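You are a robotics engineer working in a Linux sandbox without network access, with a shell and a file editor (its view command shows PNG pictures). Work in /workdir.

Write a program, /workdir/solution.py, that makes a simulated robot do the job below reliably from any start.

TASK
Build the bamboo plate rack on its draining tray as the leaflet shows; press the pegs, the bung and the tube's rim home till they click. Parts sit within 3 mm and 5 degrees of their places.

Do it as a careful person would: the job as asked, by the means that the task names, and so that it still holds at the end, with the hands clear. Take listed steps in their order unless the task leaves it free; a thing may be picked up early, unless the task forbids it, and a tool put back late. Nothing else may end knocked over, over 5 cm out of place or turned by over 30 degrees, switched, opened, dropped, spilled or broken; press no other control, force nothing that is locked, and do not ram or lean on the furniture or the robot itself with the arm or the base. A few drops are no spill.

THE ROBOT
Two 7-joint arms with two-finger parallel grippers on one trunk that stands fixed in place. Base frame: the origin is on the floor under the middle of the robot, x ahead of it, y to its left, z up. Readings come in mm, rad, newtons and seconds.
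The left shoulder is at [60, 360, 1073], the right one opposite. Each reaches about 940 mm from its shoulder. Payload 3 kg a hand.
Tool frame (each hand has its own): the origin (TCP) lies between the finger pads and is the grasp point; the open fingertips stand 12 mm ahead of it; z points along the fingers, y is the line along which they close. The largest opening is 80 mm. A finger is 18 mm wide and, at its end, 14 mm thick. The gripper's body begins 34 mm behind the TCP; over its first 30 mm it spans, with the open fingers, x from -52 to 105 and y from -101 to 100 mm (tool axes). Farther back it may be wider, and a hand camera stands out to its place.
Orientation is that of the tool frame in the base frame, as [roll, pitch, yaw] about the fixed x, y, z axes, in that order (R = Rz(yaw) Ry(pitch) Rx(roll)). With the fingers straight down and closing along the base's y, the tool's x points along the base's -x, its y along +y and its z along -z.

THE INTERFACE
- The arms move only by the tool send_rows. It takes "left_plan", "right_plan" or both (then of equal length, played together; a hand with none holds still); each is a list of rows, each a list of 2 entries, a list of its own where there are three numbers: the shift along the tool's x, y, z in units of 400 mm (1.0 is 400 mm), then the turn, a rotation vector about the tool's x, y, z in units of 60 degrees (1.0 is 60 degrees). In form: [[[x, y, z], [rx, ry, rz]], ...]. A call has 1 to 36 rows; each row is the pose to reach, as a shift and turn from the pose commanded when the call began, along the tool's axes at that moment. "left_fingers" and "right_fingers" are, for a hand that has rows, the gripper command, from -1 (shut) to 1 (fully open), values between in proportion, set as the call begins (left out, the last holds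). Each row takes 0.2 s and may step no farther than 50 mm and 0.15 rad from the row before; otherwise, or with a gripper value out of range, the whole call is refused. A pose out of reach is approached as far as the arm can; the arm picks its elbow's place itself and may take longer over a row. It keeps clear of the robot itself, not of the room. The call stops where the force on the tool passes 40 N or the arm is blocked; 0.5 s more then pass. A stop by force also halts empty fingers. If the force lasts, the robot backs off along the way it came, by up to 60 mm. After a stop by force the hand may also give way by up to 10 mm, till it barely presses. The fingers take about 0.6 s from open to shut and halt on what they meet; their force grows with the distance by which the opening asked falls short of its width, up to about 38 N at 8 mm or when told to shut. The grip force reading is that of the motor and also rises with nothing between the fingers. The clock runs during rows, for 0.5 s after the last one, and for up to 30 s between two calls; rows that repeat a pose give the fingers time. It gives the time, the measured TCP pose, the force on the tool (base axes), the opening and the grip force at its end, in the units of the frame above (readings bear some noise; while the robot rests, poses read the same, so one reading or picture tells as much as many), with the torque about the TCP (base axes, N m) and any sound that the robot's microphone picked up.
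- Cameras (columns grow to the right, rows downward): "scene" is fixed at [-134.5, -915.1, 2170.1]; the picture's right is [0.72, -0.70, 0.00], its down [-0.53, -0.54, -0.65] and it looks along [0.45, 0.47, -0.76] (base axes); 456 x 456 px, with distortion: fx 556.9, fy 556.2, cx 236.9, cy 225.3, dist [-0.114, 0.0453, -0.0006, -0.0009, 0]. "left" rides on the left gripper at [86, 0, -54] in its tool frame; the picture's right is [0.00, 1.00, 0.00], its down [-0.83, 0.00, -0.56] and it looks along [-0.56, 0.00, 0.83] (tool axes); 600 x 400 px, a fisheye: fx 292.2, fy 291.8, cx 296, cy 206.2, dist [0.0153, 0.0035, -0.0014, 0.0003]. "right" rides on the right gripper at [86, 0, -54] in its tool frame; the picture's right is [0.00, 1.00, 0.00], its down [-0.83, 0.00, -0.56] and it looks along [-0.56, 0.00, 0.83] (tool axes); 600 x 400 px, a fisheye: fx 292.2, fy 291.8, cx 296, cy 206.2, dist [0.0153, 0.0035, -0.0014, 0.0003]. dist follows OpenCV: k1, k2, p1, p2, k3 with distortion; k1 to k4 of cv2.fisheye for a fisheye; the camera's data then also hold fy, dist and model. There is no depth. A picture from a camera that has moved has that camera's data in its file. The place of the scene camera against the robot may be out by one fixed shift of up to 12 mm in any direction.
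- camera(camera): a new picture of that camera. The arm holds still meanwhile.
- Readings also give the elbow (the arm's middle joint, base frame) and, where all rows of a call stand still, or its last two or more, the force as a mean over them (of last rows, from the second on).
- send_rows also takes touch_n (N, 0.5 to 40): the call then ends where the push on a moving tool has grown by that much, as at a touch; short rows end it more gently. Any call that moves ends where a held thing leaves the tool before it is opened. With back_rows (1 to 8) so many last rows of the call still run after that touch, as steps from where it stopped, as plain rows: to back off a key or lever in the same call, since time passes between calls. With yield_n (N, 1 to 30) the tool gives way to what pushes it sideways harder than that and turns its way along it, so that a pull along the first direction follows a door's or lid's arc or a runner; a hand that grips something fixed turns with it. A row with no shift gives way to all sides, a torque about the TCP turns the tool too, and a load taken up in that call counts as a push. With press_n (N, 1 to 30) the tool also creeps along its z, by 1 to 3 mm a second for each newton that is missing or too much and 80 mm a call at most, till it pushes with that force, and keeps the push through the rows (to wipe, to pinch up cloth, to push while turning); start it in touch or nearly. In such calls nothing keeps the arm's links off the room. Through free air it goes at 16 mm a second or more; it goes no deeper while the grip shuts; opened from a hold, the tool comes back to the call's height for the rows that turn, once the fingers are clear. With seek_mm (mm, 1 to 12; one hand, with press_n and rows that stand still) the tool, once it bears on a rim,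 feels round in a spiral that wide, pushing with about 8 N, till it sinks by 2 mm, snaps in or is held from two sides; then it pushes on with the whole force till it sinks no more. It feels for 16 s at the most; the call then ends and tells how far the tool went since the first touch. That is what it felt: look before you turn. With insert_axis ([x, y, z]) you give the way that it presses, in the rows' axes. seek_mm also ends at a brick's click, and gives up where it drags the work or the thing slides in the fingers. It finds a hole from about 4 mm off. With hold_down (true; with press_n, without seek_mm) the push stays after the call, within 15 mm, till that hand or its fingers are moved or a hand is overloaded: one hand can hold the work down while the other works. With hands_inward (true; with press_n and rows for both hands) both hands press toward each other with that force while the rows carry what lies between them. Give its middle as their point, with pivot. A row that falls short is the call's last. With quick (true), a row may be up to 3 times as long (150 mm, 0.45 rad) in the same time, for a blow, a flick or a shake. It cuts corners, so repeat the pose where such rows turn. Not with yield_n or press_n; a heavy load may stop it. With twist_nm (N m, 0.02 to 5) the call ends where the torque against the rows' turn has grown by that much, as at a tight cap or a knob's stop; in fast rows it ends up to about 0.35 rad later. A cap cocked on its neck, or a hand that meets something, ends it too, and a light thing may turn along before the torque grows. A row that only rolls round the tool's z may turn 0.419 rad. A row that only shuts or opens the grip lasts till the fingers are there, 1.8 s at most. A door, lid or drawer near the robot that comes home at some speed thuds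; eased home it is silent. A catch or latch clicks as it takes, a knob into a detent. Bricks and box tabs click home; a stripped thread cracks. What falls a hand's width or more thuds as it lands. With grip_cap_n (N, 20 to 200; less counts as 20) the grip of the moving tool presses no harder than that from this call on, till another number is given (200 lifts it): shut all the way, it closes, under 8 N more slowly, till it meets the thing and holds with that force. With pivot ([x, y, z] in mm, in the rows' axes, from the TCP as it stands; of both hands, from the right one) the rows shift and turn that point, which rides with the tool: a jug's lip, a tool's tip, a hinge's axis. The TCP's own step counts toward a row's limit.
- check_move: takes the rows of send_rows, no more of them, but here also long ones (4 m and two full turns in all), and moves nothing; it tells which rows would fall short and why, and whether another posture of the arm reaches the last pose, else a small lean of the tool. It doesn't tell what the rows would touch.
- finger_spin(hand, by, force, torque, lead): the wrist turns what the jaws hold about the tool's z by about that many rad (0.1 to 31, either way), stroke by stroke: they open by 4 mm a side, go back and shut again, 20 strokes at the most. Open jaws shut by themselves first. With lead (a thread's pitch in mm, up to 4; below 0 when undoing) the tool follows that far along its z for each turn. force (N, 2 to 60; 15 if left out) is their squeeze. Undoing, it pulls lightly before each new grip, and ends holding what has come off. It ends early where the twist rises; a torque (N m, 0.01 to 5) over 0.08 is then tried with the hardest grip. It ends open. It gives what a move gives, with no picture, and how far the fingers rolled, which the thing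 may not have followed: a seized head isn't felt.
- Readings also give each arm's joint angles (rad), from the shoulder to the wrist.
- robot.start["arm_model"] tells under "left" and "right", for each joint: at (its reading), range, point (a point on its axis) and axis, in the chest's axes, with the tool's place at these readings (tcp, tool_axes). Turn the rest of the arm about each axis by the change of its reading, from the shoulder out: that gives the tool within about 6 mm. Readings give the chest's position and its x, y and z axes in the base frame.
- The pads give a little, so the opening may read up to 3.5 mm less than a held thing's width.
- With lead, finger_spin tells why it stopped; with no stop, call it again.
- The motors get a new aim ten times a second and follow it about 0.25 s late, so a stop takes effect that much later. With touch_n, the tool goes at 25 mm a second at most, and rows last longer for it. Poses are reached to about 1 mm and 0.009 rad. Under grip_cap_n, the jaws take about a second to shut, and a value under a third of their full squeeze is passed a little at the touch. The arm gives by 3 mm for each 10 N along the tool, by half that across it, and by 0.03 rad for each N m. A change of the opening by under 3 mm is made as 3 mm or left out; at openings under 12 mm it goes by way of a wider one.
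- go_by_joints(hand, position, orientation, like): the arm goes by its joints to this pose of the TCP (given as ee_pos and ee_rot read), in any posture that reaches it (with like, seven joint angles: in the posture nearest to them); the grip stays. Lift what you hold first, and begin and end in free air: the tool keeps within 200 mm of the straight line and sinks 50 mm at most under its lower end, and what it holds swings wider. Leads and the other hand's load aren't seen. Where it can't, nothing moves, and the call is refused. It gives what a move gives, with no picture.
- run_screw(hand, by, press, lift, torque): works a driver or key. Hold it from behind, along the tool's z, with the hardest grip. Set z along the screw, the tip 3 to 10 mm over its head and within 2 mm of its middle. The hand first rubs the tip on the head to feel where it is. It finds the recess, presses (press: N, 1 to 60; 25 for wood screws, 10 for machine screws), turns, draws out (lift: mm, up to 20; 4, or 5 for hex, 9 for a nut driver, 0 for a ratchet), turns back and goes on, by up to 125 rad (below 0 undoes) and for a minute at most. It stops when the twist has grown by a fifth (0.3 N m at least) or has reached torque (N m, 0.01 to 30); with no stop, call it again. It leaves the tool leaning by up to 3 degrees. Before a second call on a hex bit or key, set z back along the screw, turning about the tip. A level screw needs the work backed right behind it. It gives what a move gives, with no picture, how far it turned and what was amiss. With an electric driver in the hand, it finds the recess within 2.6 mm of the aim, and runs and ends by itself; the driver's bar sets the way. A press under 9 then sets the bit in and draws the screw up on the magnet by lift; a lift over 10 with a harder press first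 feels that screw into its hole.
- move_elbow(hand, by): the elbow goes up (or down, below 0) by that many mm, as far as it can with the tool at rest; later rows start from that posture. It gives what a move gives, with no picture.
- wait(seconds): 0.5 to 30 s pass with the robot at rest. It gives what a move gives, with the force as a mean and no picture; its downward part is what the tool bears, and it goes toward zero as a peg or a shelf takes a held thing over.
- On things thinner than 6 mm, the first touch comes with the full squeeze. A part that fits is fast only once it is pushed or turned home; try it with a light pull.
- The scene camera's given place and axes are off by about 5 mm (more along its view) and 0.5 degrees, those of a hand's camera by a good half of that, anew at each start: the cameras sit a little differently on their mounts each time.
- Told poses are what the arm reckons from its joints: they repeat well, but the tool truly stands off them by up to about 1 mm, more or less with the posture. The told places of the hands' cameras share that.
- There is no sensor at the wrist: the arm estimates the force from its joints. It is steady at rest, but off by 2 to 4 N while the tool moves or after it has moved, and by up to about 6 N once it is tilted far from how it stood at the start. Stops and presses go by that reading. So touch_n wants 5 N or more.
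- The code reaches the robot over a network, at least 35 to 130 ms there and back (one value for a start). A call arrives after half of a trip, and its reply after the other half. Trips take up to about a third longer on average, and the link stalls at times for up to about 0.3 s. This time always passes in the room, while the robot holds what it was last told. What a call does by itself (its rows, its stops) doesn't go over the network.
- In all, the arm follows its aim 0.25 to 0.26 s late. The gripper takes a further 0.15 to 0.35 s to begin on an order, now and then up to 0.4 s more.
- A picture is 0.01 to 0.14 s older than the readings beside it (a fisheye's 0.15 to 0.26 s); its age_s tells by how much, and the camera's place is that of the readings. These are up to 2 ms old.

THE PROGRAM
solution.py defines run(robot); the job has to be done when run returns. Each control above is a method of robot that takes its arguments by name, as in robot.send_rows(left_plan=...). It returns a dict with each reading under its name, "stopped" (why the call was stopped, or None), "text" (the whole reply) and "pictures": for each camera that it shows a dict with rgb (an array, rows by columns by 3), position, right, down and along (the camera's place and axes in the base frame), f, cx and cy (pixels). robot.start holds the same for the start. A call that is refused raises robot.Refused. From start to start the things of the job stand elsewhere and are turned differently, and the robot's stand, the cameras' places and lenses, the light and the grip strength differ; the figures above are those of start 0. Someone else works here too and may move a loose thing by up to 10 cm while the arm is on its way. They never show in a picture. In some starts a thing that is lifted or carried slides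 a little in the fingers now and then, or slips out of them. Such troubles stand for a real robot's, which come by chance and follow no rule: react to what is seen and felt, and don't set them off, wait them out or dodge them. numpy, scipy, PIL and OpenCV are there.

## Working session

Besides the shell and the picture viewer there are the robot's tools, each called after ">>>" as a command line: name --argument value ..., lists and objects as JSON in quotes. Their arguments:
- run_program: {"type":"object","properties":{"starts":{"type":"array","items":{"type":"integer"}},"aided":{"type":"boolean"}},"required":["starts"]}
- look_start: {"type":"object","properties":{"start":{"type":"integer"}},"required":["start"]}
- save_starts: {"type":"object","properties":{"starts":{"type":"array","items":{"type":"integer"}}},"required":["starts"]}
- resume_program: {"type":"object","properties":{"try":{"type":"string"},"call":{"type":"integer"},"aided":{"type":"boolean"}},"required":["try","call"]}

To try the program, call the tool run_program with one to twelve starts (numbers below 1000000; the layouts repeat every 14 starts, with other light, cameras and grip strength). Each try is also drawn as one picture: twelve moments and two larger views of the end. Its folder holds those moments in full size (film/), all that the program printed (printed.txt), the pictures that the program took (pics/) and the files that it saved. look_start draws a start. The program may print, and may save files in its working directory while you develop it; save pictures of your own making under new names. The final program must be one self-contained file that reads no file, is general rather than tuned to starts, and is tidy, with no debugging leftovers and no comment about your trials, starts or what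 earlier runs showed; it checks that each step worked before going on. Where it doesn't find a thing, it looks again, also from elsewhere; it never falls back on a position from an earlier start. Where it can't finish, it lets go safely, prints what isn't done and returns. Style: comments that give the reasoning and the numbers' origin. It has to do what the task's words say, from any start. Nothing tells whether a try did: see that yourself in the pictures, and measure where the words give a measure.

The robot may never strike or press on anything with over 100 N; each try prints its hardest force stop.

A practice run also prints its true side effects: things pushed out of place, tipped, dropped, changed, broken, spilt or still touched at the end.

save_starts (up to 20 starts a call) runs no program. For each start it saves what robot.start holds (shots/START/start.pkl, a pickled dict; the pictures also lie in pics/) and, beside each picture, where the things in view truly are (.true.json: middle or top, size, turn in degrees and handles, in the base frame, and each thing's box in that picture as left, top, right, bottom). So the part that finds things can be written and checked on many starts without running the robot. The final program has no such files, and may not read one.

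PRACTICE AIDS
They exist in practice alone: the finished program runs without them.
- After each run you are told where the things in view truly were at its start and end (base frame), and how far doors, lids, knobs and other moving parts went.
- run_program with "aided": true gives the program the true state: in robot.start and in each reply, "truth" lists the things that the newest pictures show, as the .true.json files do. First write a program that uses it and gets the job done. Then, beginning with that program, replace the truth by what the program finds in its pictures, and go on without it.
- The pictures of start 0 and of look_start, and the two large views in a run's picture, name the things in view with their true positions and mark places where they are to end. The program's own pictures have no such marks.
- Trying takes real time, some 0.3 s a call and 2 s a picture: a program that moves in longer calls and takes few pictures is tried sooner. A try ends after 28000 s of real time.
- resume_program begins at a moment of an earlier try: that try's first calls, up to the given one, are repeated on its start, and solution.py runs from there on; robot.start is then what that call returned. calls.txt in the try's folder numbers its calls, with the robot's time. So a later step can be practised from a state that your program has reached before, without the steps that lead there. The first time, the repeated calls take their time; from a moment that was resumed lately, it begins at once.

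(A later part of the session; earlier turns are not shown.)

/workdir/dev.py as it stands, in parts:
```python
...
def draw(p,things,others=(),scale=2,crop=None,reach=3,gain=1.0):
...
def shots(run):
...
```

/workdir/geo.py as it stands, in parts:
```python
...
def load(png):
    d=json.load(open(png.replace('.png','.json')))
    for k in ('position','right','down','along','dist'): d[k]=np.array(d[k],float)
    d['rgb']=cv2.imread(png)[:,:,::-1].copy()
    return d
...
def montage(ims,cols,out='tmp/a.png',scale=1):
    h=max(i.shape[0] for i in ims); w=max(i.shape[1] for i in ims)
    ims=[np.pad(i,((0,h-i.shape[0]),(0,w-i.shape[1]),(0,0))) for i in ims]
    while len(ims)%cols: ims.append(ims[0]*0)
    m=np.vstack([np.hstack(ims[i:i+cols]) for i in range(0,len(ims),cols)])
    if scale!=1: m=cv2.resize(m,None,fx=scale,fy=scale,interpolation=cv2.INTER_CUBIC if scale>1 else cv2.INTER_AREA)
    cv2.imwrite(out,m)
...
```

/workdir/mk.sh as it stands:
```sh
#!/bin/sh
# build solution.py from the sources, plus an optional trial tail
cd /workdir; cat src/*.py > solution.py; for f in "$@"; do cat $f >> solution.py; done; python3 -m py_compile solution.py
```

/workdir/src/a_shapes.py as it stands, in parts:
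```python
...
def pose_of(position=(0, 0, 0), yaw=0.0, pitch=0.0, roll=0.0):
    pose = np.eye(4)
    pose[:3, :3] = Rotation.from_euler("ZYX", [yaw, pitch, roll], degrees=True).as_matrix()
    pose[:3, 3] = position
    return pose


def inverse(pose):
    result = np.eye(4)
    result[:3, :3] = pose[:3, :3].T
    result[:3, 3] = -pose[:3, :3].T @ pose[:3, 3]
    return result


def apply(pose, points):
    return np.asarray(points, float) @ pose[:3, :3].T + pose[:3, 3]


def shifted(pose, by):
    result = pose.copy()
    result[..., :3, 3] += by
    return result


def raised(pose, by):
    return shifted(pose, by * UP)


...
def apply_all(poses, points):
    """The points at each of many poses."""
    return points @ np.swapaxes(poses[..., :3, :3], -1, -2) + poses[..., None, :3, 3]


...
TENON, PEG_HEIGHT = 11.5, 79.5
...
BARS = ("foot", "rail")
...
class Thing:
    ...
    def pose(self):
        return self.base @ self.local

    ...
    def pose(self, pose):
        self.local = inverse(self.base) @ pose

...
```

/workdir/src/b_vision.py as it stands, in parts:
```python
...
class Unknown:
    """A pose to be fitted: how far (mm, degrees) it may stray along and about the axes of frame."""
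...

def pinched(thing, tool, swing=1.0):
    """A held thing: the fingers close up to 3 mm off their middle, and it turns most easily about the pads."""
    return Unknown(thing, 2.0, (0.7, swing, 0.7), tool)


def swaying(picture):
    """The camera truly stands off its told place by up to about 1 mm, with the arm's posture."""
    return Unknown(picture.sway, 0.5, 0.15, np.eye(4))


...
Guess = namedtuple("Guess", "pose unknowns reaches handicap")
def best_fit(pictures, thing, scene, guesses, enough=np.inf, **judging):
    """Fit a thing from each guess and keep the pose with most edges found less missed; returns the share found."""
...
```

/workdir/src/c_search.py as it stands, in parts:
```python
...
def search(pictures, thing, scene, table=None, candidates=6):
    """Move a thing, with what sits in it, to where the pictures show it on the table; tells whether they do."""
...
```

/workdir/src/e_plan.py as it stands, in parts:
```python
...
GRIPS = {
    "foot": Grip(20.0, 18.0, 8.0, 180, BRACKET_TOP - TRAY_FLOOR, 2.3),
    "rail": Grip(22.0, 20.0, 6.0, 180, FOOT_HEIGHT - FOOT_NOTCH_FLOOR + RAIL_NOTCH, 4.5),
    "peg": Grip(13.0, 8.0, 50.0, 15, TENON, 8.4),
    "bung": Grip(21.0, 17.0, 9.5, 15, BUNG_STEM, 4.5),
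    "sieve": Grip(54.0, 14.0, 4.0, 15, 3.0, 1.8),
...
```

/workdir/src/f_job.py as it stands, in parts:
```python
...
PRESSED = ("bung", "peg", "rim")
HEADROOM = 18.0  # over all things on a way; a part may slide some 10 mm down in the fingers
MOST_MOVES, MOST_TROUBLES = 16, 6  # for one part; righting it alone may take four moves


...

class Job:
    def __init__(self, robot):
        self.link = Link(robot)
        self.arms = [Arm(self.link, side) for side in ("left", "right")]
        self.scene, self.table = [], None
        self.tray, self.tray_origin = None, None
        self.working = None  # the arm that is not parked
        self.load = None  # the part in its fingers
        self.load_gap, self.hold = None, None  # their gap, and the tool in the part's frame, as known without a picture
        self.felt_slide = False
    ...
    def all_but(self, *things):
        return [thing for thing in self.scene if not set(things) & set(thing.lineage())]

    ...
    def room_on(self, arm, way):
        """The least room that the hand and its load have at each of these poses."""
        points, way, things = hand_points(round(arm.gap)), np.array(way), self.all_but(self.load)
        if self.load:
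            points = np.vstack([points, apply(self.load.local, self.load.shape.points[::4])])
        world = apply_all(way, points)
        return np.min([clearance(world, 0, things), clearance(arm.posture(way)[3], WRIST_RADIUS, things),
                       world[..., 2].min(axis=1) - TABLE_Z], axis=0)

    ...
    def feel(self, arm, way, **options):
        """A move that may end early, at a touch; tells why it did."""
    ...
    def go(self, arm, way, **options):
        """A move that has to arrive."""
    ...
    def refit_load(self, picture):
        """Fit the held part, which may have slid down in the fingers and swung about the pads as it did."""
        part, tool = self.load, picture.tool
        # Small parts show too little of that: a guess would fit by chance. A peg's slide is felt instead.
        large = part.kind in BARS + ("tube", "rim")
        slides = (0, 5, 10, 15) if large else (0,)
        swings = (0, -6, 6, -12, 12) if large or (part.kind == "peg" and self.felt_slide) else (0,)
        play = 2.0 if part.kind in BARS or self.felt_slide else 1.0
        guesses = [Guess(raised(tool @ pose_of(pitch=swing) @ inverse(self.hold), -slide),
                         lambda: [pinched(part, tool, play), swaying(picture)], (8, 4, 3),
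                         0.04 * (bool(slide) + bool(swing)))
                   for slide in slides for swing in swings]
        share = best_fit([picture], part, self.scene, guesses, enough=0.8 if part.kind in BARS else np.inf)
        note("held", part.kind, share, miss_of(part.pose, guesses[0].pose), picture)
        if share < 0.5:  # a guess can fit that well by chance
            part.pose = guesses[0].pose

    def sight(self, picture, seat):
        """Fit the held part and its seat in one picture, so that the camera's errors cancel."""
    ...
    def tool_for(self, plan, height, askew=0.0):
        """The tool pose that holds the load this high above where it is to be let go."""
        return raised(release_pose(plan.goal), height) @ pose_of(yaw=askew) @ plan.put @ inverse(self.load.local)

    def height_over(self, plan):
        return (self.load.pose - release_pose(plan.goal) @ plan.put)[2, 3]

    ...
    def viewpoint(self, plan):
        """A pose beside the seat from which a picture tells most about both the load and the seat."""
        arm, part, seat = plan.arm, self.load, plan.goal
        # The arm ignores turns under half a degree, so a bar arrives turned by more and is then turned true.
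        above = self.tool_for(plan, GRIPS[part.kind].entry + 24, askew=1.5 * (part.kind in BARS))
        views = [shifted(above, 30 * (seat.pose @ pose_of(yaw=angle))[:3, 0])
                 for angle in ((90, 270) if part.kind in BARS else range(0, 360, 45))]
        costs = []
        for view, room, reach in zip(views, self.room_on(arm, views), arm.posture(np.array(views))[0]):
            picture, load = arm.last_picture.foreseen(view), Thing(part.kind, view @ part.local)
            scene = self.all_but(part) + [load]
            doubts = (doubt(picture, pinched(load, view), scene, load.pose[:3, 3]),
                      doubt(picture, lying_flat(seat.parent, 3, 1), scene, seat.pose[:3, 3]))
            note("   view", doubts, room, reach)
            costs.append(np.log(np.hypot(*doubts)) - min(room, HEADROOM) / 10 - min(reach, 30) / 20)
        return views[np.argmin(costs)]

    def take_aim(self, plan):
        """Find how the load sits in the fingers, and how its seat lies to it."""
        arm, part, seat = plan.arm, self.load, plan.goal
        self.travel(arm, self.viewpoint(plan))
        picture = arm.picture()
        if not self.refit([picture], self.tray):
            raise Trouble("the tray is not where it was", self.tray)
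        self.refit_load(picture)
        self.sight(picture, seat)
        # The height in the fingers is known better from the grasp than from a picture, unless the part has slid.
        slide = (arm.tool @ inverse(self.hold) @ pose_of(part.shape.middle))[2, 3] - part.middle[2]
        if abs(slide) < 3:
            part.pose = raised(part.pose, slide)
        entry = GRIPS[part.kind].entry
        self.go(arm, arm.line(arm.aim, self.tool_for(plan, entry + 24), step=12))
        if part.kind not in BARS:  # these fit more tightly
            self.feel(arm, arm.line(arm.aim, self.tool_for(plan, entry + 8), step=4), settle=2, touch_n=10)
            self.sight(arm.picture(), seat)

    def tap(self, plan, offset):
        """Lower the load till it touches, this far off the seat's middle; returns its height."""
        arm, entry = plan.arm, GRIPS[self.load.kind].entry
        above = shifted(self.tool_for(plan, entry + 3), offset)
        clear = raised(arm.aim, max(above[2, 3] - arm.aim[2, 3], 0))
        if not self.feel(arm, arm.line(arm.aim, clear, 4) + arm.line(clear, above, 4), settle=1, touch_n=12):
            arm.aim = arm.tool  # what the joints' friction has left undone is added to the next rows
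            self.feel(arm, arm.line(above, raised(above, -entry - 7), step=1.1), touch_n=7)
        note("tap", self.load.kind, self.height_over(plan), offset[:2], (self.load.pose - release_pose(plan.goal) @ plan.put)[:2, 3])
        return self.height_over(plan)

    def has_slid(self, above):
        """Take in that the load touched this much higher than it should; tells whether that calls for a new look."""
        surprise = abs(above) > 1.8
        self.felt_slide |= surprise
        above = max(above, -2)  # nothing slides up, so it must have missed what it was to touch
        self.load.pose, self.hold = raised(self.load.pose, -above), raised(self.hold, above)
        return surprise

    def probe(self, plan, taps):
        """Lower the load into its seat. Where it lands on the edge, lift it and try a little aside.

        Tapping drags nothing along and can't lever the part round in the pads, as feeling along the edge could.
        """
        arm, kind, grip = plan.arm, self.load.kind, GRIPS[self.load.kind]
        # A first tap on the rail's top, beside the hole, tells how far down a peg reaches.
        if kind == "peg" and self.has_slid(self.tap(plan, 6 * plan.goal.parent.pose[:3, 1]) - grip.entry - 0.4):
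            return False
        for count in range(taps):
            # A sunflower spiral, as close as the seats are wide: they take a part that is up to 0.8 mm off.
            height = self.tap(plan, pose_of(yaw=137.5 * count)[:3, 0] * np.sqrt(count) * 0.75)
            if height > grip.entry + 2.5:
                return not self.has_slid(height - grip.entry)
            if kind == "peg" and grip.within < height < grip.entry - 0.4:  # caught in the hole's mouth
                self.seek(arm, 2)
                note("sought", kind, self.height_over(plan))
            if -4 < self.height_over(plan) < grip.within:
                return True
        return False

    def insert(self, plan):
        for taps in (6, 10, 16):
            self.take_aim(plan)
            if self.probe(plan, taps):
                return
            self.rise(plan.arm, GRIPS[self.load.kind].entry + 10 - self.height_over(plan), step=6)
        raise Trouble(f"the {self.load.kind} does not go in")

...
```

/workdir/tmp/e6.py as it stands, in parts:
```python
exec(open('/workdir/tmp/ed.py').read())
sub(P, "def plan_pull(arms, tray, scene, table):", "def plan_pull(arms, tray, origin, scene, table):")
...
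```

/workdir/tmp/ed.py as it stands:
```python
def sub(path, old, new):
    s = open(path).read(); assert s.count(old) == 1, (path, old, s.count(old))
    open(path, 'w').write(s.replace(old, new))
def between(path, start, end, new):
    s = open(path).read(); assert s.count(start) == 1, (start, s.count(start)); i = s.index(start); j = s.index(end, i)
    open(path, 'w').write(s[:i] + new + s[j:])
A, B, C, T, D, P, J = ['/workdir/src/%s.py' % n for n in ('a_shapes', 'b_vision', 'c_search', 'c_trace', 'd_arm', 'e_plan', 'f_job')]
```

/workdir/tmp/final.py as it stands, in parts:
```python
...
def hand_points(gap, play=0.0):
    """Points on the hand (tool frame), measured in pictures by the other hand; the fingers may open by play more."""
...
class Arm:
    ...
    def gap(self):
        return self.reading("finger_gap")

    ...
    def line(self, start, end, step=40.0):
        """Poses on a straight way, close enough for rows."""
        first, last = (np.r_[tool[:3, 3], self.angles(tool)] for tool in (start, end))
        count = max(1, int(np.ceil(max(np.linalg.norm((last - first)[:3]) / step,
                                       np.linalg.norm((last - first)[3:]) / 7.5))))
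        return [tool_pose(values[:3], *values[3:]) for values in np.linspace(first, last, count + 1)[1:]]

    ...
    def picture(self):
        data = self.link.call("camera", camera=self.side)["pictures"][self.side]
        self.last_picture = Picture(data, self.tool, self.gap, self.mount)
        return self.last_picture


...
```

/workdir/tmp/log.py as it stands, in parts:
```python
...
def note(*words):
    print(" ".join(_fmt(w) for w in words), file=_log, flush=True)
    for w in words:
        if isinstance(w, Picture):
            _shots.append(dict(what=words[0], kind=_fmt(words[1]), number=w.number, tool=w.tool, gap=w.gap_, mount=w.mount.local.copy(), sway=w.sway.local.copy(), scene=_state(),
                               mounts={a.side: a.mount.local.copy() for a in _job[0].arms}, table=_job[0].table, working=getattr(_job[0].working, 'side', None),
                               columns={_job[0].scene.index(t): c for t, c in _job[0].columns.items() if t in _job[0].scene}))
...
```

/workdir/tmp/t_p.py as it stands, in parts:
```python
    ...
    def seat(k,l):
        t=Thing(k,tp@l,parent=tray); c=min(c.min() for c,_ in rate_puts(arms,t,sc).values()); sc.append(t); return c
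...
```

```bash
cd /workdir && ./st 045 | sed -E 's/ poke-?[01]\.[0-9]+//g; s/ \([0-9. ]+\)//g' | cut -c1-1000
```

```text
045_start62 buR>rest down-0.52 | buL <bung slip> {[600.78 215.68 750.49] [ 1. 0. -0.] pic59} | buL>rest down-0.97 {[621.82 239.71 750.49] [ 1. 0. -0.] pic80} | buR>rest down-1.25 {[621.26 238.49 750. ] [-0. -0. 1.] pic106} | buL 7.0 2.7 !24 | foL 1.9 | foL <foot is not where it was> {[891.57 280.89 752. ] [-0. -0. 1.] pic162} | foL 0.3 | raL <rail slip> {[791.23 560.8 751.24] [ 0. -0. 1.] pic201} | raL 0.8 | raL 0.8 | peL <tube is not where it was> {[ 569.82 -212.73 792.5 ] [0. 0. 1.] pic262} | peL 11.5 0.0 | pe*1 | peR 11.9 10.9 ~5.20 !15 | pe*3 | peL 11.9 -0.1 | pe*5 | siR>rest down-0.32 | siL 0.4 | tuL 0.5 | riR>rest down0.94 | riL 1.8 !24
045_start63 buR 2.2 !24 | foL 4.1 0.6 | foR 1.8 poke5.65 ~0.05 | raL>rest down-0.94 | raR 0.4 | raL 0.2 | peR 12.1 -0.0 | pe*3 | peR 11.8 11.0 ~5.20 !15 | pe*6 | siR -1.1 | tuR 0.6 | riR 1.7 !24
045_start64 buR 8.2 7.8 7.7 8.2 7.9 8.0 2.6 !24 | foL 4.5 4.5 4.4 5.8 5.6 5.5 0.3 | foL 6.4 6.4 6.8 1.7 poke6.32 ~6.12 poke5.92 <foot does not sit right> {[762.9 -22.72 758.12] [0.04 0.01 1. ] pic145} | foR -0.8 | raL 0.8 | raL 0.5 | pe*4 | peR 11.9 12.0 12.1 12.0 5.5 !15 | pe*1 | peL 12.0 10.2 ~0.39 !15 | pe*3 | siR -0.6 | tuR 0.2 | riR 1.8 !24
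045_start65 buR 3.1 !24 | foL 1.3 | foL 0.4 | raL 0.3 | raL 0.0 | pe*3 | peR 12.1 10.7 ~0.20 !15 | pe*6 | siR 0.3 | tuR 0.7 | riR 1.8 !24
045_start66 pull left [-32.   0.   0.] [-90.  -93.5  17. ] | buR 11.4 8.4 8.7 3.4 !24 | foL <foot is not where it was> {[714.31 281.5 752. ] [-0. 0. 1.] pic85} | foL 0.4 | foL -0.2 | raL 0.4 | raL 0.5 | pe*4 | peR 12.1 8.0 !15 | peR 23.2 12.4 -0.1 | peL 12.1 10.5 ~4.69 !15 | pe*2 | peR 17.6 12.1 5.2 !15 | pe*1 | siR 0.7 | tuR 0.5 | riR 3.7 !24
045_start67 pull left [-45.4  -12.16   0.  ] [-40.   -93.5   19.98] | TROUBLE tray is not where it was | buR 7.2 7.7 7.8 7.9 6.9 8.9 6.8 2.3 !24 | foR 4.5 4.2 4.4 4.4 2.6 4.8 3.6 1.9 poke5.95 ~0.15 | foL 0.3 | raL 0.3 | raL 0.7 | peR 11.7 -0.2 | peR 11.9 5.3 !24 | peR 12.1 10.4 ~1.61 !15 | peR 17.8 20.7 15.5 <peg does not go in> down9.89 {LOST [660. 200. 779.25] [0. 0. 1.] pic309} {LOST [660. 200. 779.25] [0. 0. 1.] pic335} <peg is nowhere to be seen> {LOST [660. 200. 779.25] [0. 0. 1.] pic344} {LOST [660. 200. 779.25] [0. 0. 1.] pic367} <peg is nowhere to be seen> {LOST [660. 200. 779.25] [0. 0. 1.] pic379} {LOST [660. 200. 779.25] [0. 0. 1.] pic405} <peg is nowhere to be seen> {LOST [660. 200. 779.25] [0. 0. 1.] pic414} {LOST [660. 200. 779.25] [0. 0. 1.] pic440} <peg is nowhere to be seen> {LOST [660. 200. 779.25] [0. 0. 1.] pic449} {LOST [660. 200. 779.25] [0. 0. 1.] pic475} <peg is nowhere to be seen> {LOST [660. 200. 779.25] [0. 0. 1.] pic484} {LOST [660. 200. 779.25] [0. 0. 1.] 
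045_start69 buR 7.3 6.7 7.2 8.2 2.2 !24 | foL 3.9 0.3 | foL 0.1 | raL 0.6 | raL 0.4 | peR 11.8 -0.0 | pe*5 | peR 11.7 8.0 !15 | peR 12.1 10.4 ~0.90 !15 | pe*2 | peR 11.9 10.6 ~0.40 !15 | siR -1.1 | tuR 0.6 | riR 7.7 1.9 !24
045_start70 buR 7.6 2.5 !24 | foL <foot is not where it was> {[620.61 80.19 752. ] [-0. -0. 1.] pic66} | foL 0.5 | foL 2.2 | raL>rest down-0.17 | raR 0.1 | raL 0.6 | pe*2 | peR 34.4 12.0 11.5 11.5 11.8 11.3 11.8 11.8 11.5 11.8 11.4 11.6 11.7 11.7 11.6 11.4 11.3 10.8 ~-29.30 -4.4 -4.5 -4.3 -4.4 -4.1 -4.1 -4.4 -4.5 -3.7 <peg does not sit right> {[800.22 -35.8 752.41] [ 1. -0. 0.08] pic315} DRAGpeg None <no hand can take peg> {[800.08 -35.97 752.4 ] [ 1. -0. 0.08] pic324} DRAGpeg None <no hand can take peg> {[800.1 -35.98 752.4 ] [ 1. -0. 0.08] pic333} DRAGpeg None <no hand can take peg> {[800.05 -35.79 752.4 ] [ 1. -0. 0.08] pic342} DRAGpeg None <no hand can take peg> {[799.85 -35.77 752.4 ] [ 1. -0. 0.08] pic351} DRAGpeg None <no hand can take peg> {[800.2 -35.67 752.4 ] [ 1. -0. 0.08] pic360} DRAGpeg None <no hand can take peg> CRASH
```

```bash
cd /workdir && awk '/^PEG/{n++} n>=3' runs/045_start67/log.txt | grep -vE "^   (view|fits)" | sed -E 's/  +/ /g; s/\[ /[/g' | cut -c1-190 | head -48
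```

```text
PEG 4 4 True
plan peg right 0.08 [60.97 20. 0. ] [144.8 20. 0.01] [0. 0. 64.35] [790.67 -68.03 803.24] [-0. 0. 1.] True
 #262 t646.4 send r n20 {'fingers': -0.47} p[738.4 -248.8 889.7] F[-1.2 -2.1 -1. ] q3=0.05 gap21.1 
 #263 t648.0 send r n5 {'fingers': -0.47} p[738.9 -249.3 852.7] F[0.3 -2.2 -0.9] q3=0.02 gap21.1 
refit holder True ([0.12 -0.14 -0. ] [0. -0. -0.16]) pic264
 #265 t649.3 send r n2 p[739. -249.1 840.3] F[0.1 -0.3 -0.8] q3=0.01 gap21.1 
 #266 t651.6 send r n8 {'touch_n': 10} p[738.9 -249.2 808.8] F[-0.8 -1.1 -0.1] q3=0.01 gap21.1 
 #267 t653.4 send r n5 {'fingers': -1.0} p[739. -249.2 809. ] F[-0.7 -1.1 0.2] q3=0.01 gap12.2 
gripped 12.20 ([0.63 0.28 -0.46] [-0.07 -0.12 -0.07])
 #268 t658.8 send r n20 p[786.1 -38.8 863.3] F[-0.2 -2. 0. ] q3=0.22 gap11.6 
 #269 t659.6 send r n1 p[786. -38.7 863.5] F[-0.1 -1.9 0.2] q3=0.22 gap11.6 
refit tray True ([0.13 -0.69 0. ] [-0. 0. -0.02]) pic270
held peg 0.54 ([-0.68 -1.24 -0.62] [-0.07 0.14 -0. ]) pic270
sight peg ([-0.6 -0.49 -0.02] [0.21 -0.01 -0. ]) ([-0.14 0.43 -0. ] [0. -0. 0.07]) (0.60 27.60) (0.98 159.61) pic270
 #271 t661.6 send r n3 p[788.5 -67.5 864.5] F[-0.8 -1.8 -0.7] q3=0.22 gap11.6 
 #272 t663.6 send r n7 {'touch_n': 10} p[789.4 -67.1 852.5] F[-1. -2.9 6.7] q3=0.22 gap11.6 
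sight peg ([0.36 -0.24 0. ] [0.09 0.12 -0. ]) ([0.01 -0.04 -0. ] [0. -0. 0.07]) (0.08 13.61) (1.00 147.03) pic273
 #274 t665.7 send r n5 {'touch_n': 12} p[788.4 -61.2 846.5] F[0.6 -3.9 11.7] q3=0.21 gap11.8 heard: snap
 #275 t667.1 send r n17 {'touch_n': 7} p[788.9 -62. 846.8] F[0. -1.3 4.1] q3=0.22 gap11.8 stopped in row 4 (right hand): TOUCH
tap peg 17.81 [0.53 5.98] [0.75 6.27]
 #276 t668.5 send r n4 p[788.5 -63.1 855.1] F[0.6 -0.7 -1.1] q3=0.23 gap11.6 
 #277 t670.9 send r n8 p[793.4 -96.8 871.1] F[0.6 -3.6 -0.4] q3=0.23 gap11.6 
refit tray True ([0.35 -0.23 0. ] [-0. 0. 0.1]) pic278
held peg 0.00 ([10.61 10.39 1.79] [8.45 -8.46 -0.02]) pic278
sight peg ([-0.01 -0.15 -0. ] [0.05 -0.01 -0. ]) ([-0.21 0.01 -0. ] [-0. -0. -0.03]) (0.00 20.61) (0.95 190.37) pic278
 #279 t673.0 send r n3 p[789.4 -67.3 870.4] F[1.1 -3. -1. ] q3=0.22 gap11.6 
 #280 t675.0 send r n7 {'touch_n': 10} p[790. -66.4 859.9] F[0.9 -1.4 2. ] q3=0.22 gap11.6 stopped in row 7 (right hand): TOUCH
sight peg ([0.03 -0.07 -0. ] [0.05 0.03 -0. ]) ([0.26 -0.42 0. ] [-0. -0. 0.01]) (0.37 15.71) (0.99 151.96) pic281
 #282 t677.1 send r n5 {'touch_n': 12} p[791.4 -60.4 858. ] F[-0.4 -2.3 12.2] q3=0.21 gap11.8 
 #283 t678.3 send r n17 {'touch_n': 7} p[791.4 -58.7 855.6] F[1.5 -3.4 -1.2] q3=0.22 gap11.8 stopped in row 2 (right hand): TOUCH
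tap peg 20.70 [0.52 5.98] [2.05 9.2 ]
 #284 t679.8 send r n4 p[791.5 -58.6 866.3] F[-0.1 -1.7 -2.7] q3=0.22 gap11.6 
 #285 t682.2 send r n8 p[808.2 -43.2 879.4] F[0.5 -1.9 -1.6] q3=0.23 gap11.6 
refit tray True ([-0.56 -0.21 0. ] [0. -0. 0.14]) pic286
held peg 0.43 ([5.54 4.84 0.03] [4.01 -4.05 -0.01]) pic286
sight peg ([-0.19 -0.4 -0.01] [0.13 -0.07 -0. ]) ([-0.15 -0.14 0. ] [0. 0. -0.04]) (0.30 30.65) (0.89 154.97) pic286
 #287 t684.2 send r n3 p[791.3 -67.4 880.3] F[2.1 -1.9 -1.6] q3=0.23 gap11.6 
 #288 t686.2 send r n7 {'touch_n': 10} p[791.3 -67.1 863.3] F[0. -2.7 0.9] q3=0.22 gap11.6 
sight peg ([0.34 -0.27 0. ] [0.14 0.16 -0. ]) ([-1.03 0.68 -0. ] [-0. -0. -0.08]) (0.45 18.58) (0.99 152.23) pic289
 #290 t688.1 send r n4 {'touch_n': 12} p[791. -62.7 859.6] F[0.5 -1.5 1.3] q3=0.21 gap11.6 
 #291 t689.9 send r n17 {'touch_n': 7} p[790.8 -62.2 859.2] F[-0.1 -1.6 0.3] q3=0.22 gap11.6 stopped in row 5 (right hand): TOUCH
tap peg 15.50 [0.52 5.98] [0.88 6.77]
 #292 t691.3 send r n4 p[790.2 -62.4 868.1] F[-0.6 -2.7 -3.6] q3=0.22 gap11.6 
TROUBLE the peg does not go in
 #293 t698.8 send r n20 p[669. 181.5 847.2] F[0. -2.4 -1.3] q3=0.34 gap11.6 
 #294 t700.2 send r n4 p[659.8 198.3 846.9] F[1.4 -1.4 -0.7] q3=0.35 gap11.6 
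held peg 0.24 ([-0.1 0.35 -0.02] [0.15 -0.01 0. ]) pic295
 #296 t702.5 send r n19 {'touch_n': 6} p[660.7 199.3 833.2] F[0.3 -2.3 1.3] q3=0.35 gap11.6 stopped in row 7 (right hand): TOUCH
```

```bash
cd /workdir && awk '/^PEG/{n++} n>=2' runs/045_start70/log.txt | grep -vE "^   (view|fits)" | sed -E 's/  +/ /g; s/\[ /[/g' | grep -vE "^ #.*gap[0-9.]+ ?$" | cut -c1-170 | head -64
```

```text
PEG 1 3 True
plan peg right 0.85 [158.44 20. -0. ] [176.19 20. -0. ] [0. 0. 64.35] [833.34 -74.89 803.25] [0. 0. 1.] True
refit holder True ([-0.35 -0.16 -0. ] [0. 0. 0.32]) pic221
gripped 12.20 ([-0.21 0.14 -0.87] [-0.06 0.11 -0.09])
refit tray True ([-5.95 -0.21 -0. ] [0. -0. 0.2]) pic227
held peg 0.28 ([-0.55 -1.41 0.01] [-0.15 0.02 -0. ]) pic227
sight peg ([-0.75 -1.1 0. ] [0.11 -0.06 -0. ]) ([0.13 0.22 -0. ] [-0. 0. 0.03]) (0.29 25.87) (0.94 173.42) pic227
 #229 t562.2 send r n6 {'touch_n': 10} p[836. -67.7 863.7] F[-2.9 1.8 -0.4] q3=0.51 gap11.3 stopped in row 4 (right hand): TOUCH
sight peg ([-0.26 -0.41 0. ] [0.02 -0.01 -0. ]) ([0.32 0.18 -0. ] [-0. 0. 0.03]) (0.25 23.13) (0.91 266.72) pic230
 #231 t564.4 send r n8 {'touch_n': 12} p[834.9 -67.5 863.5] F[-2.7 1.8 1. ] q3=0.51 gap11.1 stopped in row 5 (right hand): TOUCH
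tap peg 34.41 [-5.69 1.91] [0.02 -1.29]
refit tray True ([0.5 0.06 0. ] [-0. -0. -0.02]) pic234
held peg 0.26 ([0.65 -0.34 -0.38] [-0.08 -0.13 0. ]) pic234
sight peg ([0.67 -0.34 -0.01] [0.1 0.21 -0. ]) ([0.23 0.04 -0. ] [-0. 0. -0.08]) (0.26 30.96) (0.91 180.77) pic234
sight peg ([-0.7 -1.4 -0. ] [0.26 -0.13 -0. ]) ([0.2 0.29 -0. ] [0. 0. 0.07]) (0.25 20.48) (0.92 262.44) pic237
 #239 t576.5 send r n17 {'touch_n': 7} p[828.7 -64.8 863.6] F[-1.4 -0.3 0.6] q3=0.50 gap11.3 stopped in row 8 (right hand): TOUCH
tap peg 12.00 [-5.69 1.91] [-5.24 1.46]
 #241 t580.3 send r n17 {'touch_n': 7} p[834.8 -66.2 863.2] F[-1.2 1.3 -0.5] q3=0.49 gap11.3 stopped in row 8 (right hand): TOUCH
tap peg 11.51 [0. 0.] [1.28 0.03]
 #243 t583.8 send r n17 {'touch_n': 7} p[833.5 -65.3 863.2] F[-1.6 1.2 0. ] q3=0.49 gap11.3 stopped in row 8 (right hand): TOUCH
tap peg 11.52 [-0.55 0.51] [0.15 0.75]
 #245 t587.3 send r n17 {'touch_n': 7} p[834.2 -67.6 863.5] F[-0.8 0.1 0. ] q3=0.50 gap11.3 stopped in row 8 (right hand): TOUCH
tap peg 11.78 [0.09 -1.06] [-0.06 -0.74]
 #247 t590.8 send r n17 {'touch_n': 7} p[835.4 -65.8 863. ] F[-1.5 2.7 0.4] q3=0.49 gap11.3 stopped in row 8 (right hand): TOUCH
tap peg 11.29 [0.79 1.03] [1.58 1.19]
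 #249 t594.1 send r n17 {'touch_n': 7} p[832.3 -66.4 863.5] F[-2.7 1.1 0.5] q3=0.49 gap11.3 stopped in row 7 (right hand): TOUCH
tap peg 11.79 [-1.48 -0.26] [-1.34 0.58]
 #251 t597.5 send r n17 {'touch_n': 7} p[835.6 -67.3 863.5] F[-1.9 1.7 -0.8] q3=0.49 gap11.3 stopped in row 8 (right hand): TOUCH
tap peg 11.79 [1.41 -0.9 ] [1.96 -0.32]
 #253 t601.0 send r n17 {'touch_n': 7} p[834.3 -64.5 863.2] F[-1.6 0.8 0.2] q3=0.49 gap11.3 stopped in row 8 (right hand): TOUCH
tap peg 11.49 [-0.48 1.77] [0.67 2.49]
 #255 t604.8 send r n17 {'touch_n': 7} p[833.1 -67.4 863.5] F[-1.5 2.4 -1.2] q3=0.48 gap11.3 stopped in row 9 (right hand): TOUCH
tap peg 11.81 [-0.92 -1.76] [-0.42 -1.17]
 #257 t608.7 send r n17 {'touch_n': 7} p[836.9 -65.9 863.1] F[-2.8 1.1 -1.1] q3=0.48 gap11.3 stopped in row 10 (right hand): TOUCH
tap peg 11.40 [1.99 0.73] [3.7 0.9]
 #259 t612.3 send r n17 {'touch_n': 7} p[832. -64.6 863.3] F[-1.2 2.5 0.2] q3=0.48 gap11.3 stopped in row 8 (right hand): TOUCH
tap peg 11.61 [-2.08 0.86] [-1.88 1.4 ]
refit tray True ([0.3 -0.29 0. ] [-0. -0. -0.03]) pic262
held peg 0.26 ([0.42 -0.19 -0.23] [-0.05 -0.09 0. ]) pic262
sight peg ([0.34 -0.19 -0.01] [0.06 0.1 0. ]) ([0.07 0.29 -0. ] [-0. 0. -0.16]) (0.23 30.53) (0.94 183.53) pic262
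sight peg ([-0.52 -1.1 0.01] [0.22 -0.12 -0. ]) ([0.19 0.21 -0. ] [0. 0. 0.02]) (0.26 20.21) (0.91 259.38) pic265
 #267 t624.5 send r n17 {'touch_n': 7} p[828.6 -64.6 863.4] F[0.1 1. 0.5] q3=0.47 gap11.3 stopped in row 7 (right hand): TOUCH
tap peg 11.70 [-5.68 1.93] [-5.25 2.05]
 #269 t628.3 send r n17 {'touch_n': 7} p[834.4 -66.4 863.2] F[-2.8 2. 0.7] q3=0.47 gap11.3 stopped in row 9 (right hand): TOUCH
tap peg 11.70 [0. 0.] [0.55 0.25]
 #271 t631.7 send r n17 {'touch_n': 7} p[833.8 -65.9 863.1] F[-1.2 2.2 -0.2] q3=0.47 gap11.3 stopped in row 8 (right hand): TOUCH
tap peg 11.60 [-0.55 0.51] [-0.14 0.68]
 #273 t635.4 send r n17 {'touch_n': 7} p[835. -67.7 862.9] F[-1. 0.9 -0.5] q3=0.47 gap11.3 stopped in row 9 (right hand): TOUCH
tap peg 11.40 [0.09 -1.06] [0.89 -1.11]
 #275 t639.1 send r n17 {'touch_n': 7} p[834.8 -65.3 862.8] F[-2.4 1.8 -0.6] q3=0.47 gap11.3 stopped in row 9 (right hand): TOUCH
tap peg 11.30 [0.79 1.03] [0.95 1.27]
 #277 t642.7 send r n17 {'touch_n': 7} p[832.6 -66.5 862.3] F[-2.1 1.2 0.7] q3=0.46 gap11.3 stopped in row 9 (right hand): TOUCH
tap peg 10.80 [-1.48 -0.26] [-1.25 0.07]
 #278 t656.8 send r n4 {'seek_mm': 2, 'press_n': 8} p[832.9 -66.6 822.2] F[-1. 1.5 1.3] q3=0.43 gap11.3 the right went: [-0.1, 0.4, -28.8] | stopped in row 4 (right hand)
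sought peg -29.30
tap peg -4.39 [1.41 -0.9 ] [1.8 -1.37]
tap peg -4.51 [-0.48 1.77] [-0.73 2.96]
tap peg -4.29 [-0.92 -1.76] [-0.6 -2.17]
tap peg -4.40 [1.99 0.73] [2.04 1.86]
tap peg -4.09 [-2.08 0.86] [-2.92 0.61]
tap peg -4.10 [1. -2.15] [0.95 -1.93]
tap peg -4.40 [0.75 2.37] [0.95 2.87]
tap peg -4.49 [-2.25 -1.3 ] [-2.91 -0.99]
tap peg -3.70 [2.64 -0.59] [2.84 -0.34]
```

```bash
cd /workdir && cat > tmp/t_a.py <<'EOF'
from dev import *
ims=[]
for a in sys.argv[1:]:
    run,ns=a.split(':'); ps={p.number:p for p in shots(run)}
    for n in map(int,ns.split(',')):
        p=ps[n]; held=[t for t in p.scene if t.held]
        im=draw(p,held,p.scene,scale=2.4,gain=1.3)[100:800,490:940].copy()
        cv2.putText(im,f'{run[9:]} {n}',(5,22),0,0.7,(0,0,255),2); ims.append(im)
montage(ims,4)
EOF
./py tmp/t_a.py 045_start70:227,230,234,237 045_start67:270,273,278,286
```

```text
(no output)
```

View /workdir/tmp/a.png

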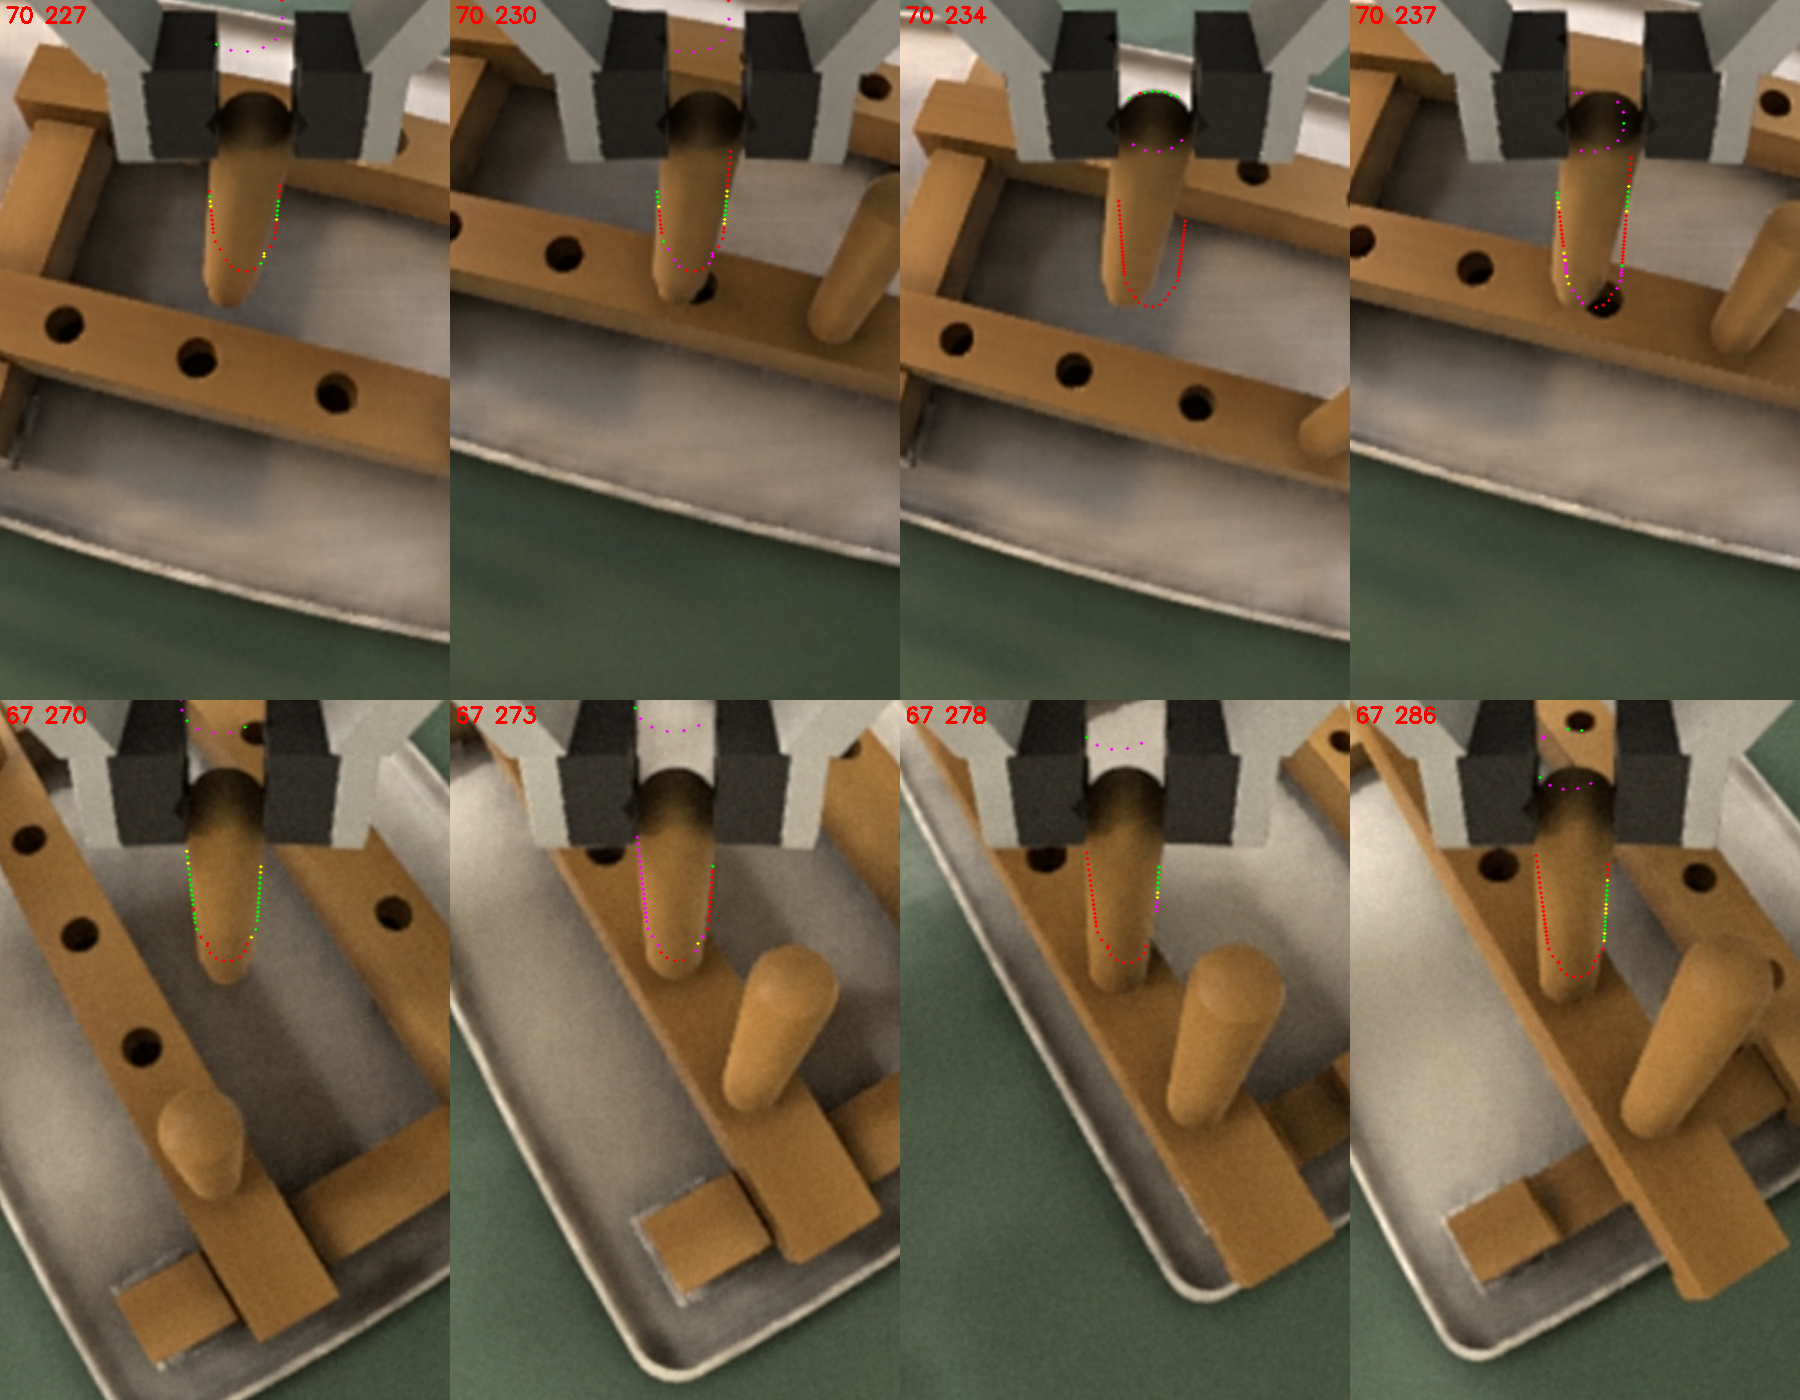

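```bash
cd /workdir && cat > tmp/t_slides.py <<'EOF'
import glob,re,numpy as np
rows=[];n=0;normal=[]
for f in sorted(glob.glob('/workdir/runs/0[2-9]*/log.txt')):
    cur=None
    for l in open(f):
        w=l.split()
        if not w: continue
        if w[0]=='plan': cur=dict(kind=w[1],f=f.split('/')[-2],gaps=[],tap=None,line=l) if w[1]=='peg' and l.strip().endswith('True') else None
        elif not cur: continue
        elif w[0]=='gripped': cur['g']=float(w[1])
        elif w[0].startswith('#') and 'g' in cur and cur['tap'] is None: cur['gaps'].append(float(re.search(r'gap([\d.]+)',l).group(1)))
        elif w[0]=='held' and 'pic' not in cur: cur['pic']=w[-1]; cur['share']=float(w[2])
        elif w[0]=='SLIPPED': print(cur['f'],'SLIPPED',cur.get('g'),cur['gaps']); cur=None
        elif w[0]=='tap' and cur['tap'] is None:
            cur['tap']=float(w[2]); n+=1
            if abs(cur['tap']-11.9)>1.8 and cur['tap']>9: print(cur['f'],cur.get('pic'),cur.get('share'),'slide %.1f'%(cur['tap']-11.9),cur['g'],cur['gaps'])
            else: normal.append((cur['g']-cur['gaps'][1],cur.get('share',np.nan)))
a=np.array(normal); print(n,'gap change',np.percentile(a[:,0],[0,1,50,99,100]),'share',np.nanpercentile(a[:,1],[0,1,5,25,50]))
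EOF
python3 tmp/t_slides.py
```

```text
026_start2 pic214 0.42 slide 4.7 12.2 [12.2, 12.2, 12.2, 12.2, 12.2, 12.2]
026_start2 pic251 0.59 slide 7.1 12.2 [12.2, 12.2, 12.2, 12.2, 12.2, 12.2]
026_start2 pic360 0.08 slide 10.7 12.0 [11.8, 11.8, 11.8, 11.8, 11.8]
027_start5 pic333 0.54 slide 9.7 12.0 [12.0, 12.0, 12.0, 12.0, 12.0, 12.0]
028_start11 pic280 0.96 slide 4.5 12.2 [12.2, 12.2, 12.2, 12.2, 12.2, 12.2]
030_start14 SLIPPED 12.2 [12.2, 22.1, 0.0, 0.0]
030_start17 pic215 0.49 slide 3.7 12.4 [12.4, 12.4, 12.4, 12.4, 12.4]
030_start17 SLIPPED 12.4 [12.4, 22.4, 0.0, 0.0]
030_start17 SLIPPED 12.0 [12.0, 22.0, 0.0, 0.0]
030_start19 SLIPPED 12.2 [12.2, 22.4, 0.0, 0.0]
032_start16 SLIPPED 11.9 [11.9, 22.0, 0.0, 0.0]
032_start22 pic307 0.92 slide -2.5 12.2 [12.2, 12.2, 12.2, 12.2, 12.2, 12.2]
032_start24 SLIPPED 11.9 [11.9, 22.0, 0.0, 0.0]
032_start26 SLIPPED 12.2 [0.0]
032_start26 pic500 0.28 slide 21.4 12.0 [11.8, 11.8, 11.5, 11.5, 11.5]
036_start38 pic321 0.88 slide 4.6 12.2 [12.2, 12.2, 11.7, 11.7, 11.7]
036_start38 pic459 0.82 slide 4.2 12.0 [12.0, 12.0, 12.0, 12.0, 12.0, 12.0]
039_start42 pic345 0.67 slide 4.9 12.2 [12.2, 12.2, 12.2, 12.2, 12.2, 12.2]
039_start49 SLIPPED 12.3 [0.0]
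039_start49 pic406 0.65 slide 5.9 12.3 [12.3, 12.3, 12.3, 12.3, 12.3, 12.3]
040_start52 pic242 0.73 slide 4.0 12.2 [12.2, 12.2, 12.2, 12.2, 12.2, 12.2]
040_start59 pic439 0.84 slide 5.4 12.1 [12.1, 12.1, 12.1, 12.1, 12.1, 12.1]
040_start59 pic465 0.71 slide 7.5 12.1 [12.1, 12.1, 12.1, 12.1, 12.1, 12.1]
040_start60 pic192 0.44 slide 6.2 12.0 [12.0, 12.0, 12.0, 12.0, 12.0]
040_start60 pic310 0.63 slide 4.3 12.0 [12.0, 12.0, 12.0, 12.0, 12.0]
045_start66 pic280 0.32 slide 11.3 12.2 [12.0, 12.0, 12.0, 12.0, 12.0]
045_start66 pic363 0.72 slide 5.7 12.0 [12.0, 12.0, 12.0, 12.0, 12.0, 12.0]
045_start67 pic270 0.54 slide 5.9 12.2 [11.6, 11.6, 11.6, 11.6, 11.8, 11.8]
045_start70 pic227 0.28 slide 22.5 12.2 [11.3, 11.3, 11.3, 11.3, 11.1]
583 gap change [0.  0.  0.  0.2 0.4] share [0.36   0.4561 0.57   0.77   0.9   ]
```

```bash
cd /workdir && grep -h "^tap" runs/03[6-9]*/log.txt runs/04[05]*/log.txt | awk '$3<1.8{k=$2; if(!(k in m)||$3<m[k])m[k]=$3; n[k]++} END{for(k in m)print k,m[k],n[k]}'; grep -h "^tap" runs/03[6-9]*/log.txt runs/04[05]*/log.txt | awk '$3<-1.5{printf "%s %s; ",$2,$3}'; echo; ./st 032_start26 | grep -oE "pe[LR] 33.{0,80}"; cat > tmp/e1.py <<'EOF'
exec(open('/workdir/tmp/ed.py').read())
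sub(J,'''HEADROOM = 18.0  # over all things on a way; a part may slide some 10 mm down in the fingers
''','''HEADROOM = 18.0  # over all things on a way; a part may slide some 10 mm down in the fingers
SAGS = {"peg": 10.0}  # more room yet under a peg, which can slide 23 mm and still hang by its top
''')
sub(J,'''        points, way, things = hand_points(round(arm.gap)), np.array(way), self.all_but(self.load)
        if self.load:
            points = np.vstack([points, apply(self.load.local, self.load.shape.points[::4])])
        world = apply_all(way, points)
''','''        way, things = np.array(way), self.all_but(self.load)
        world = apply_all(way, hand_points(round(arm.gap)))
        if self.load:
            lowest = raised(way @ self.load.local, -SAGS.get(self.load.kind, 0))
            world = np.hstack([world, apply_all(lowest, self.load.shape.points[::4])])
''')
between(J,'''        # Small parts show too little of that''','''        share = best_fit([picture], part, self.scene, guesses, enough=0.8 if''','''        # Small parts show too little of that: a guess would fit by chance. A peg's slide is felt instead.
        large = part.kind in BARS + ("tube", "rim")
        slides = (0, 5, 10, 15) if large else (0,)
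        swings = (0, -6, 6, -12, 12) if large or (part.kind == "peg" and self.felt_slide) else (0,)
        # With only its last 15 mm between the pads, a peg may lean toward either of them as well.
        dangles = part.kind == "peg" and self.hold[2, 3] > PEG_HEIGHT
        leans = (0, -4, 4, -8, 8) if dangles else (0,)
        play = 2.0 if dangles else 0.7, 2.0 if part.kind in BARS or self.felt_slide else 1.0, 0.7
        guesses = [Guess(raised(tool @ pose_of(pitch=swing, roll=lean) @ inverse(self.hold), -slide),
                         lambda: [pinched(part, tool, play), swaying(picture)], (8, 4, 3),
                         0.04 * np.count_nonzero([slide, swing, lean]))
                   for slide, swing, lean in itertools.product(slides, swings, leans)]
''')
sub(B,'''def pinched(thing, tool, swing=1.0):''','''def pinched(thing, tool, turns=(0.7, 1.0, 0.7)):''')
sub(B,'''Unknown(thing, 2.0, (0.7, swing, 0.7), tool)''','''Unknown(thing, 2.0, turns, tool)''')
sub(J,'''        above = self.tool_for(plan, GRIPS[part.kind].entry + 24, askew=1.5 * (part.kind in BARS))
''','''        above = self.tool_for(plan, approach_height(part.kind), askew=1.5 * (part.kind in BARS))
''')
sub(J,'''class Job:
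''','''def approach_height(kind):
    return GRIPS[kind].entry + HEADROOM + SAGS.get(kind, 0) + 6


def sounding_offset(seat):
    """A peg first comes down on the rail's top, beside its hole, which tells how far it reaches."""
    return 6 * seat.parent.pose[:3, 1] * (seat.kind == "peg")


class Job:
''')
sub(J,'''        """Find how the load sits in the fingers, and how its seat lies to it."""''','''        """Find how the load sits in the fingers, and how its seat lies to it; tells whether that held good."""''')
between(J,'''        entry = GRIPS[part.kind].entry
        self.go(arm, arm.line(arm.aim, self.tool_for(plan, entry + 24), step=12))''','''    def tap(''','''        entry = GRIPS[part.kind].entry
        high, low = (shifted(self.tool_for(plan, height), sounding_offset(seat))
                     for height in (approach_height(part.kind), entry + 8))
        self.go(arm, arm.line(arm.aim, high, step=12))
        if part.kind not in BARS:  # these fit more tightly, so they get a nearer look
            if self.feel(arm, arm.line(arm.aim, low, step=4), settle=2, touch_n=10):
                note("early", part.kind, self.height_over(plan))
                return not self.has_slid(self.height_over(plan) - entry)
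            self.sight(arm.picture(), seat)
        return True

''')
sub(J,'''        # A first tap on the rail's top, beside the hole, tells how far down a peg reaches.
        if kind == "peg" and self.has_slid(self.tap(plan, 6 * plan.goal.parent.pose[:3, 1]) - grip.entry - 0.4):
''','''        if kind == "peg" and self.has_slid(self.tap(plan, sounding_offset(plan.goal)) - grip.entry - 0.4):
''')
sub(J,'''            if -4 < self.height_over(plan) < grip.within:
                return True
''','''            if self.height_over(plan) < grip.within:
                return self.height_over(plan) > -3  # any lower, it has gone down past the seat
''')
sub(J,'''        for taps in (6, 10, 16):
            self.take_aim(plan)
            if self.probe(plan, taps):
                return
''','''        for taps in (6, 8, 10, 16):
            if (self.take_aim(plan) and self.probe(plan, taps)) or self.link.clicks:  # once it clicks, it is fast
                return
''')
EOF
python3 tmp/e1.py && ./mk.sh tmp/log.py
```

```text
bung 1.69 2
sieve -1.99 31
rim 1.46 11
rail -0.48 65
foot -1.46 72
tube 0.03 30
peg -4.51 35
sieve -1.99; peg -4.39; peg -4.51; peg -4.29; peg -4.40; peg -4.09; peg -4.10; peg -4.40; peg -4.49; peg -3.70; 
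peR 33.3 11.8 5.0 !15 | siR>rest DROP <sieve slip> {[ 895.7 -380.47 744.5 ] [ 0. -0. -
```

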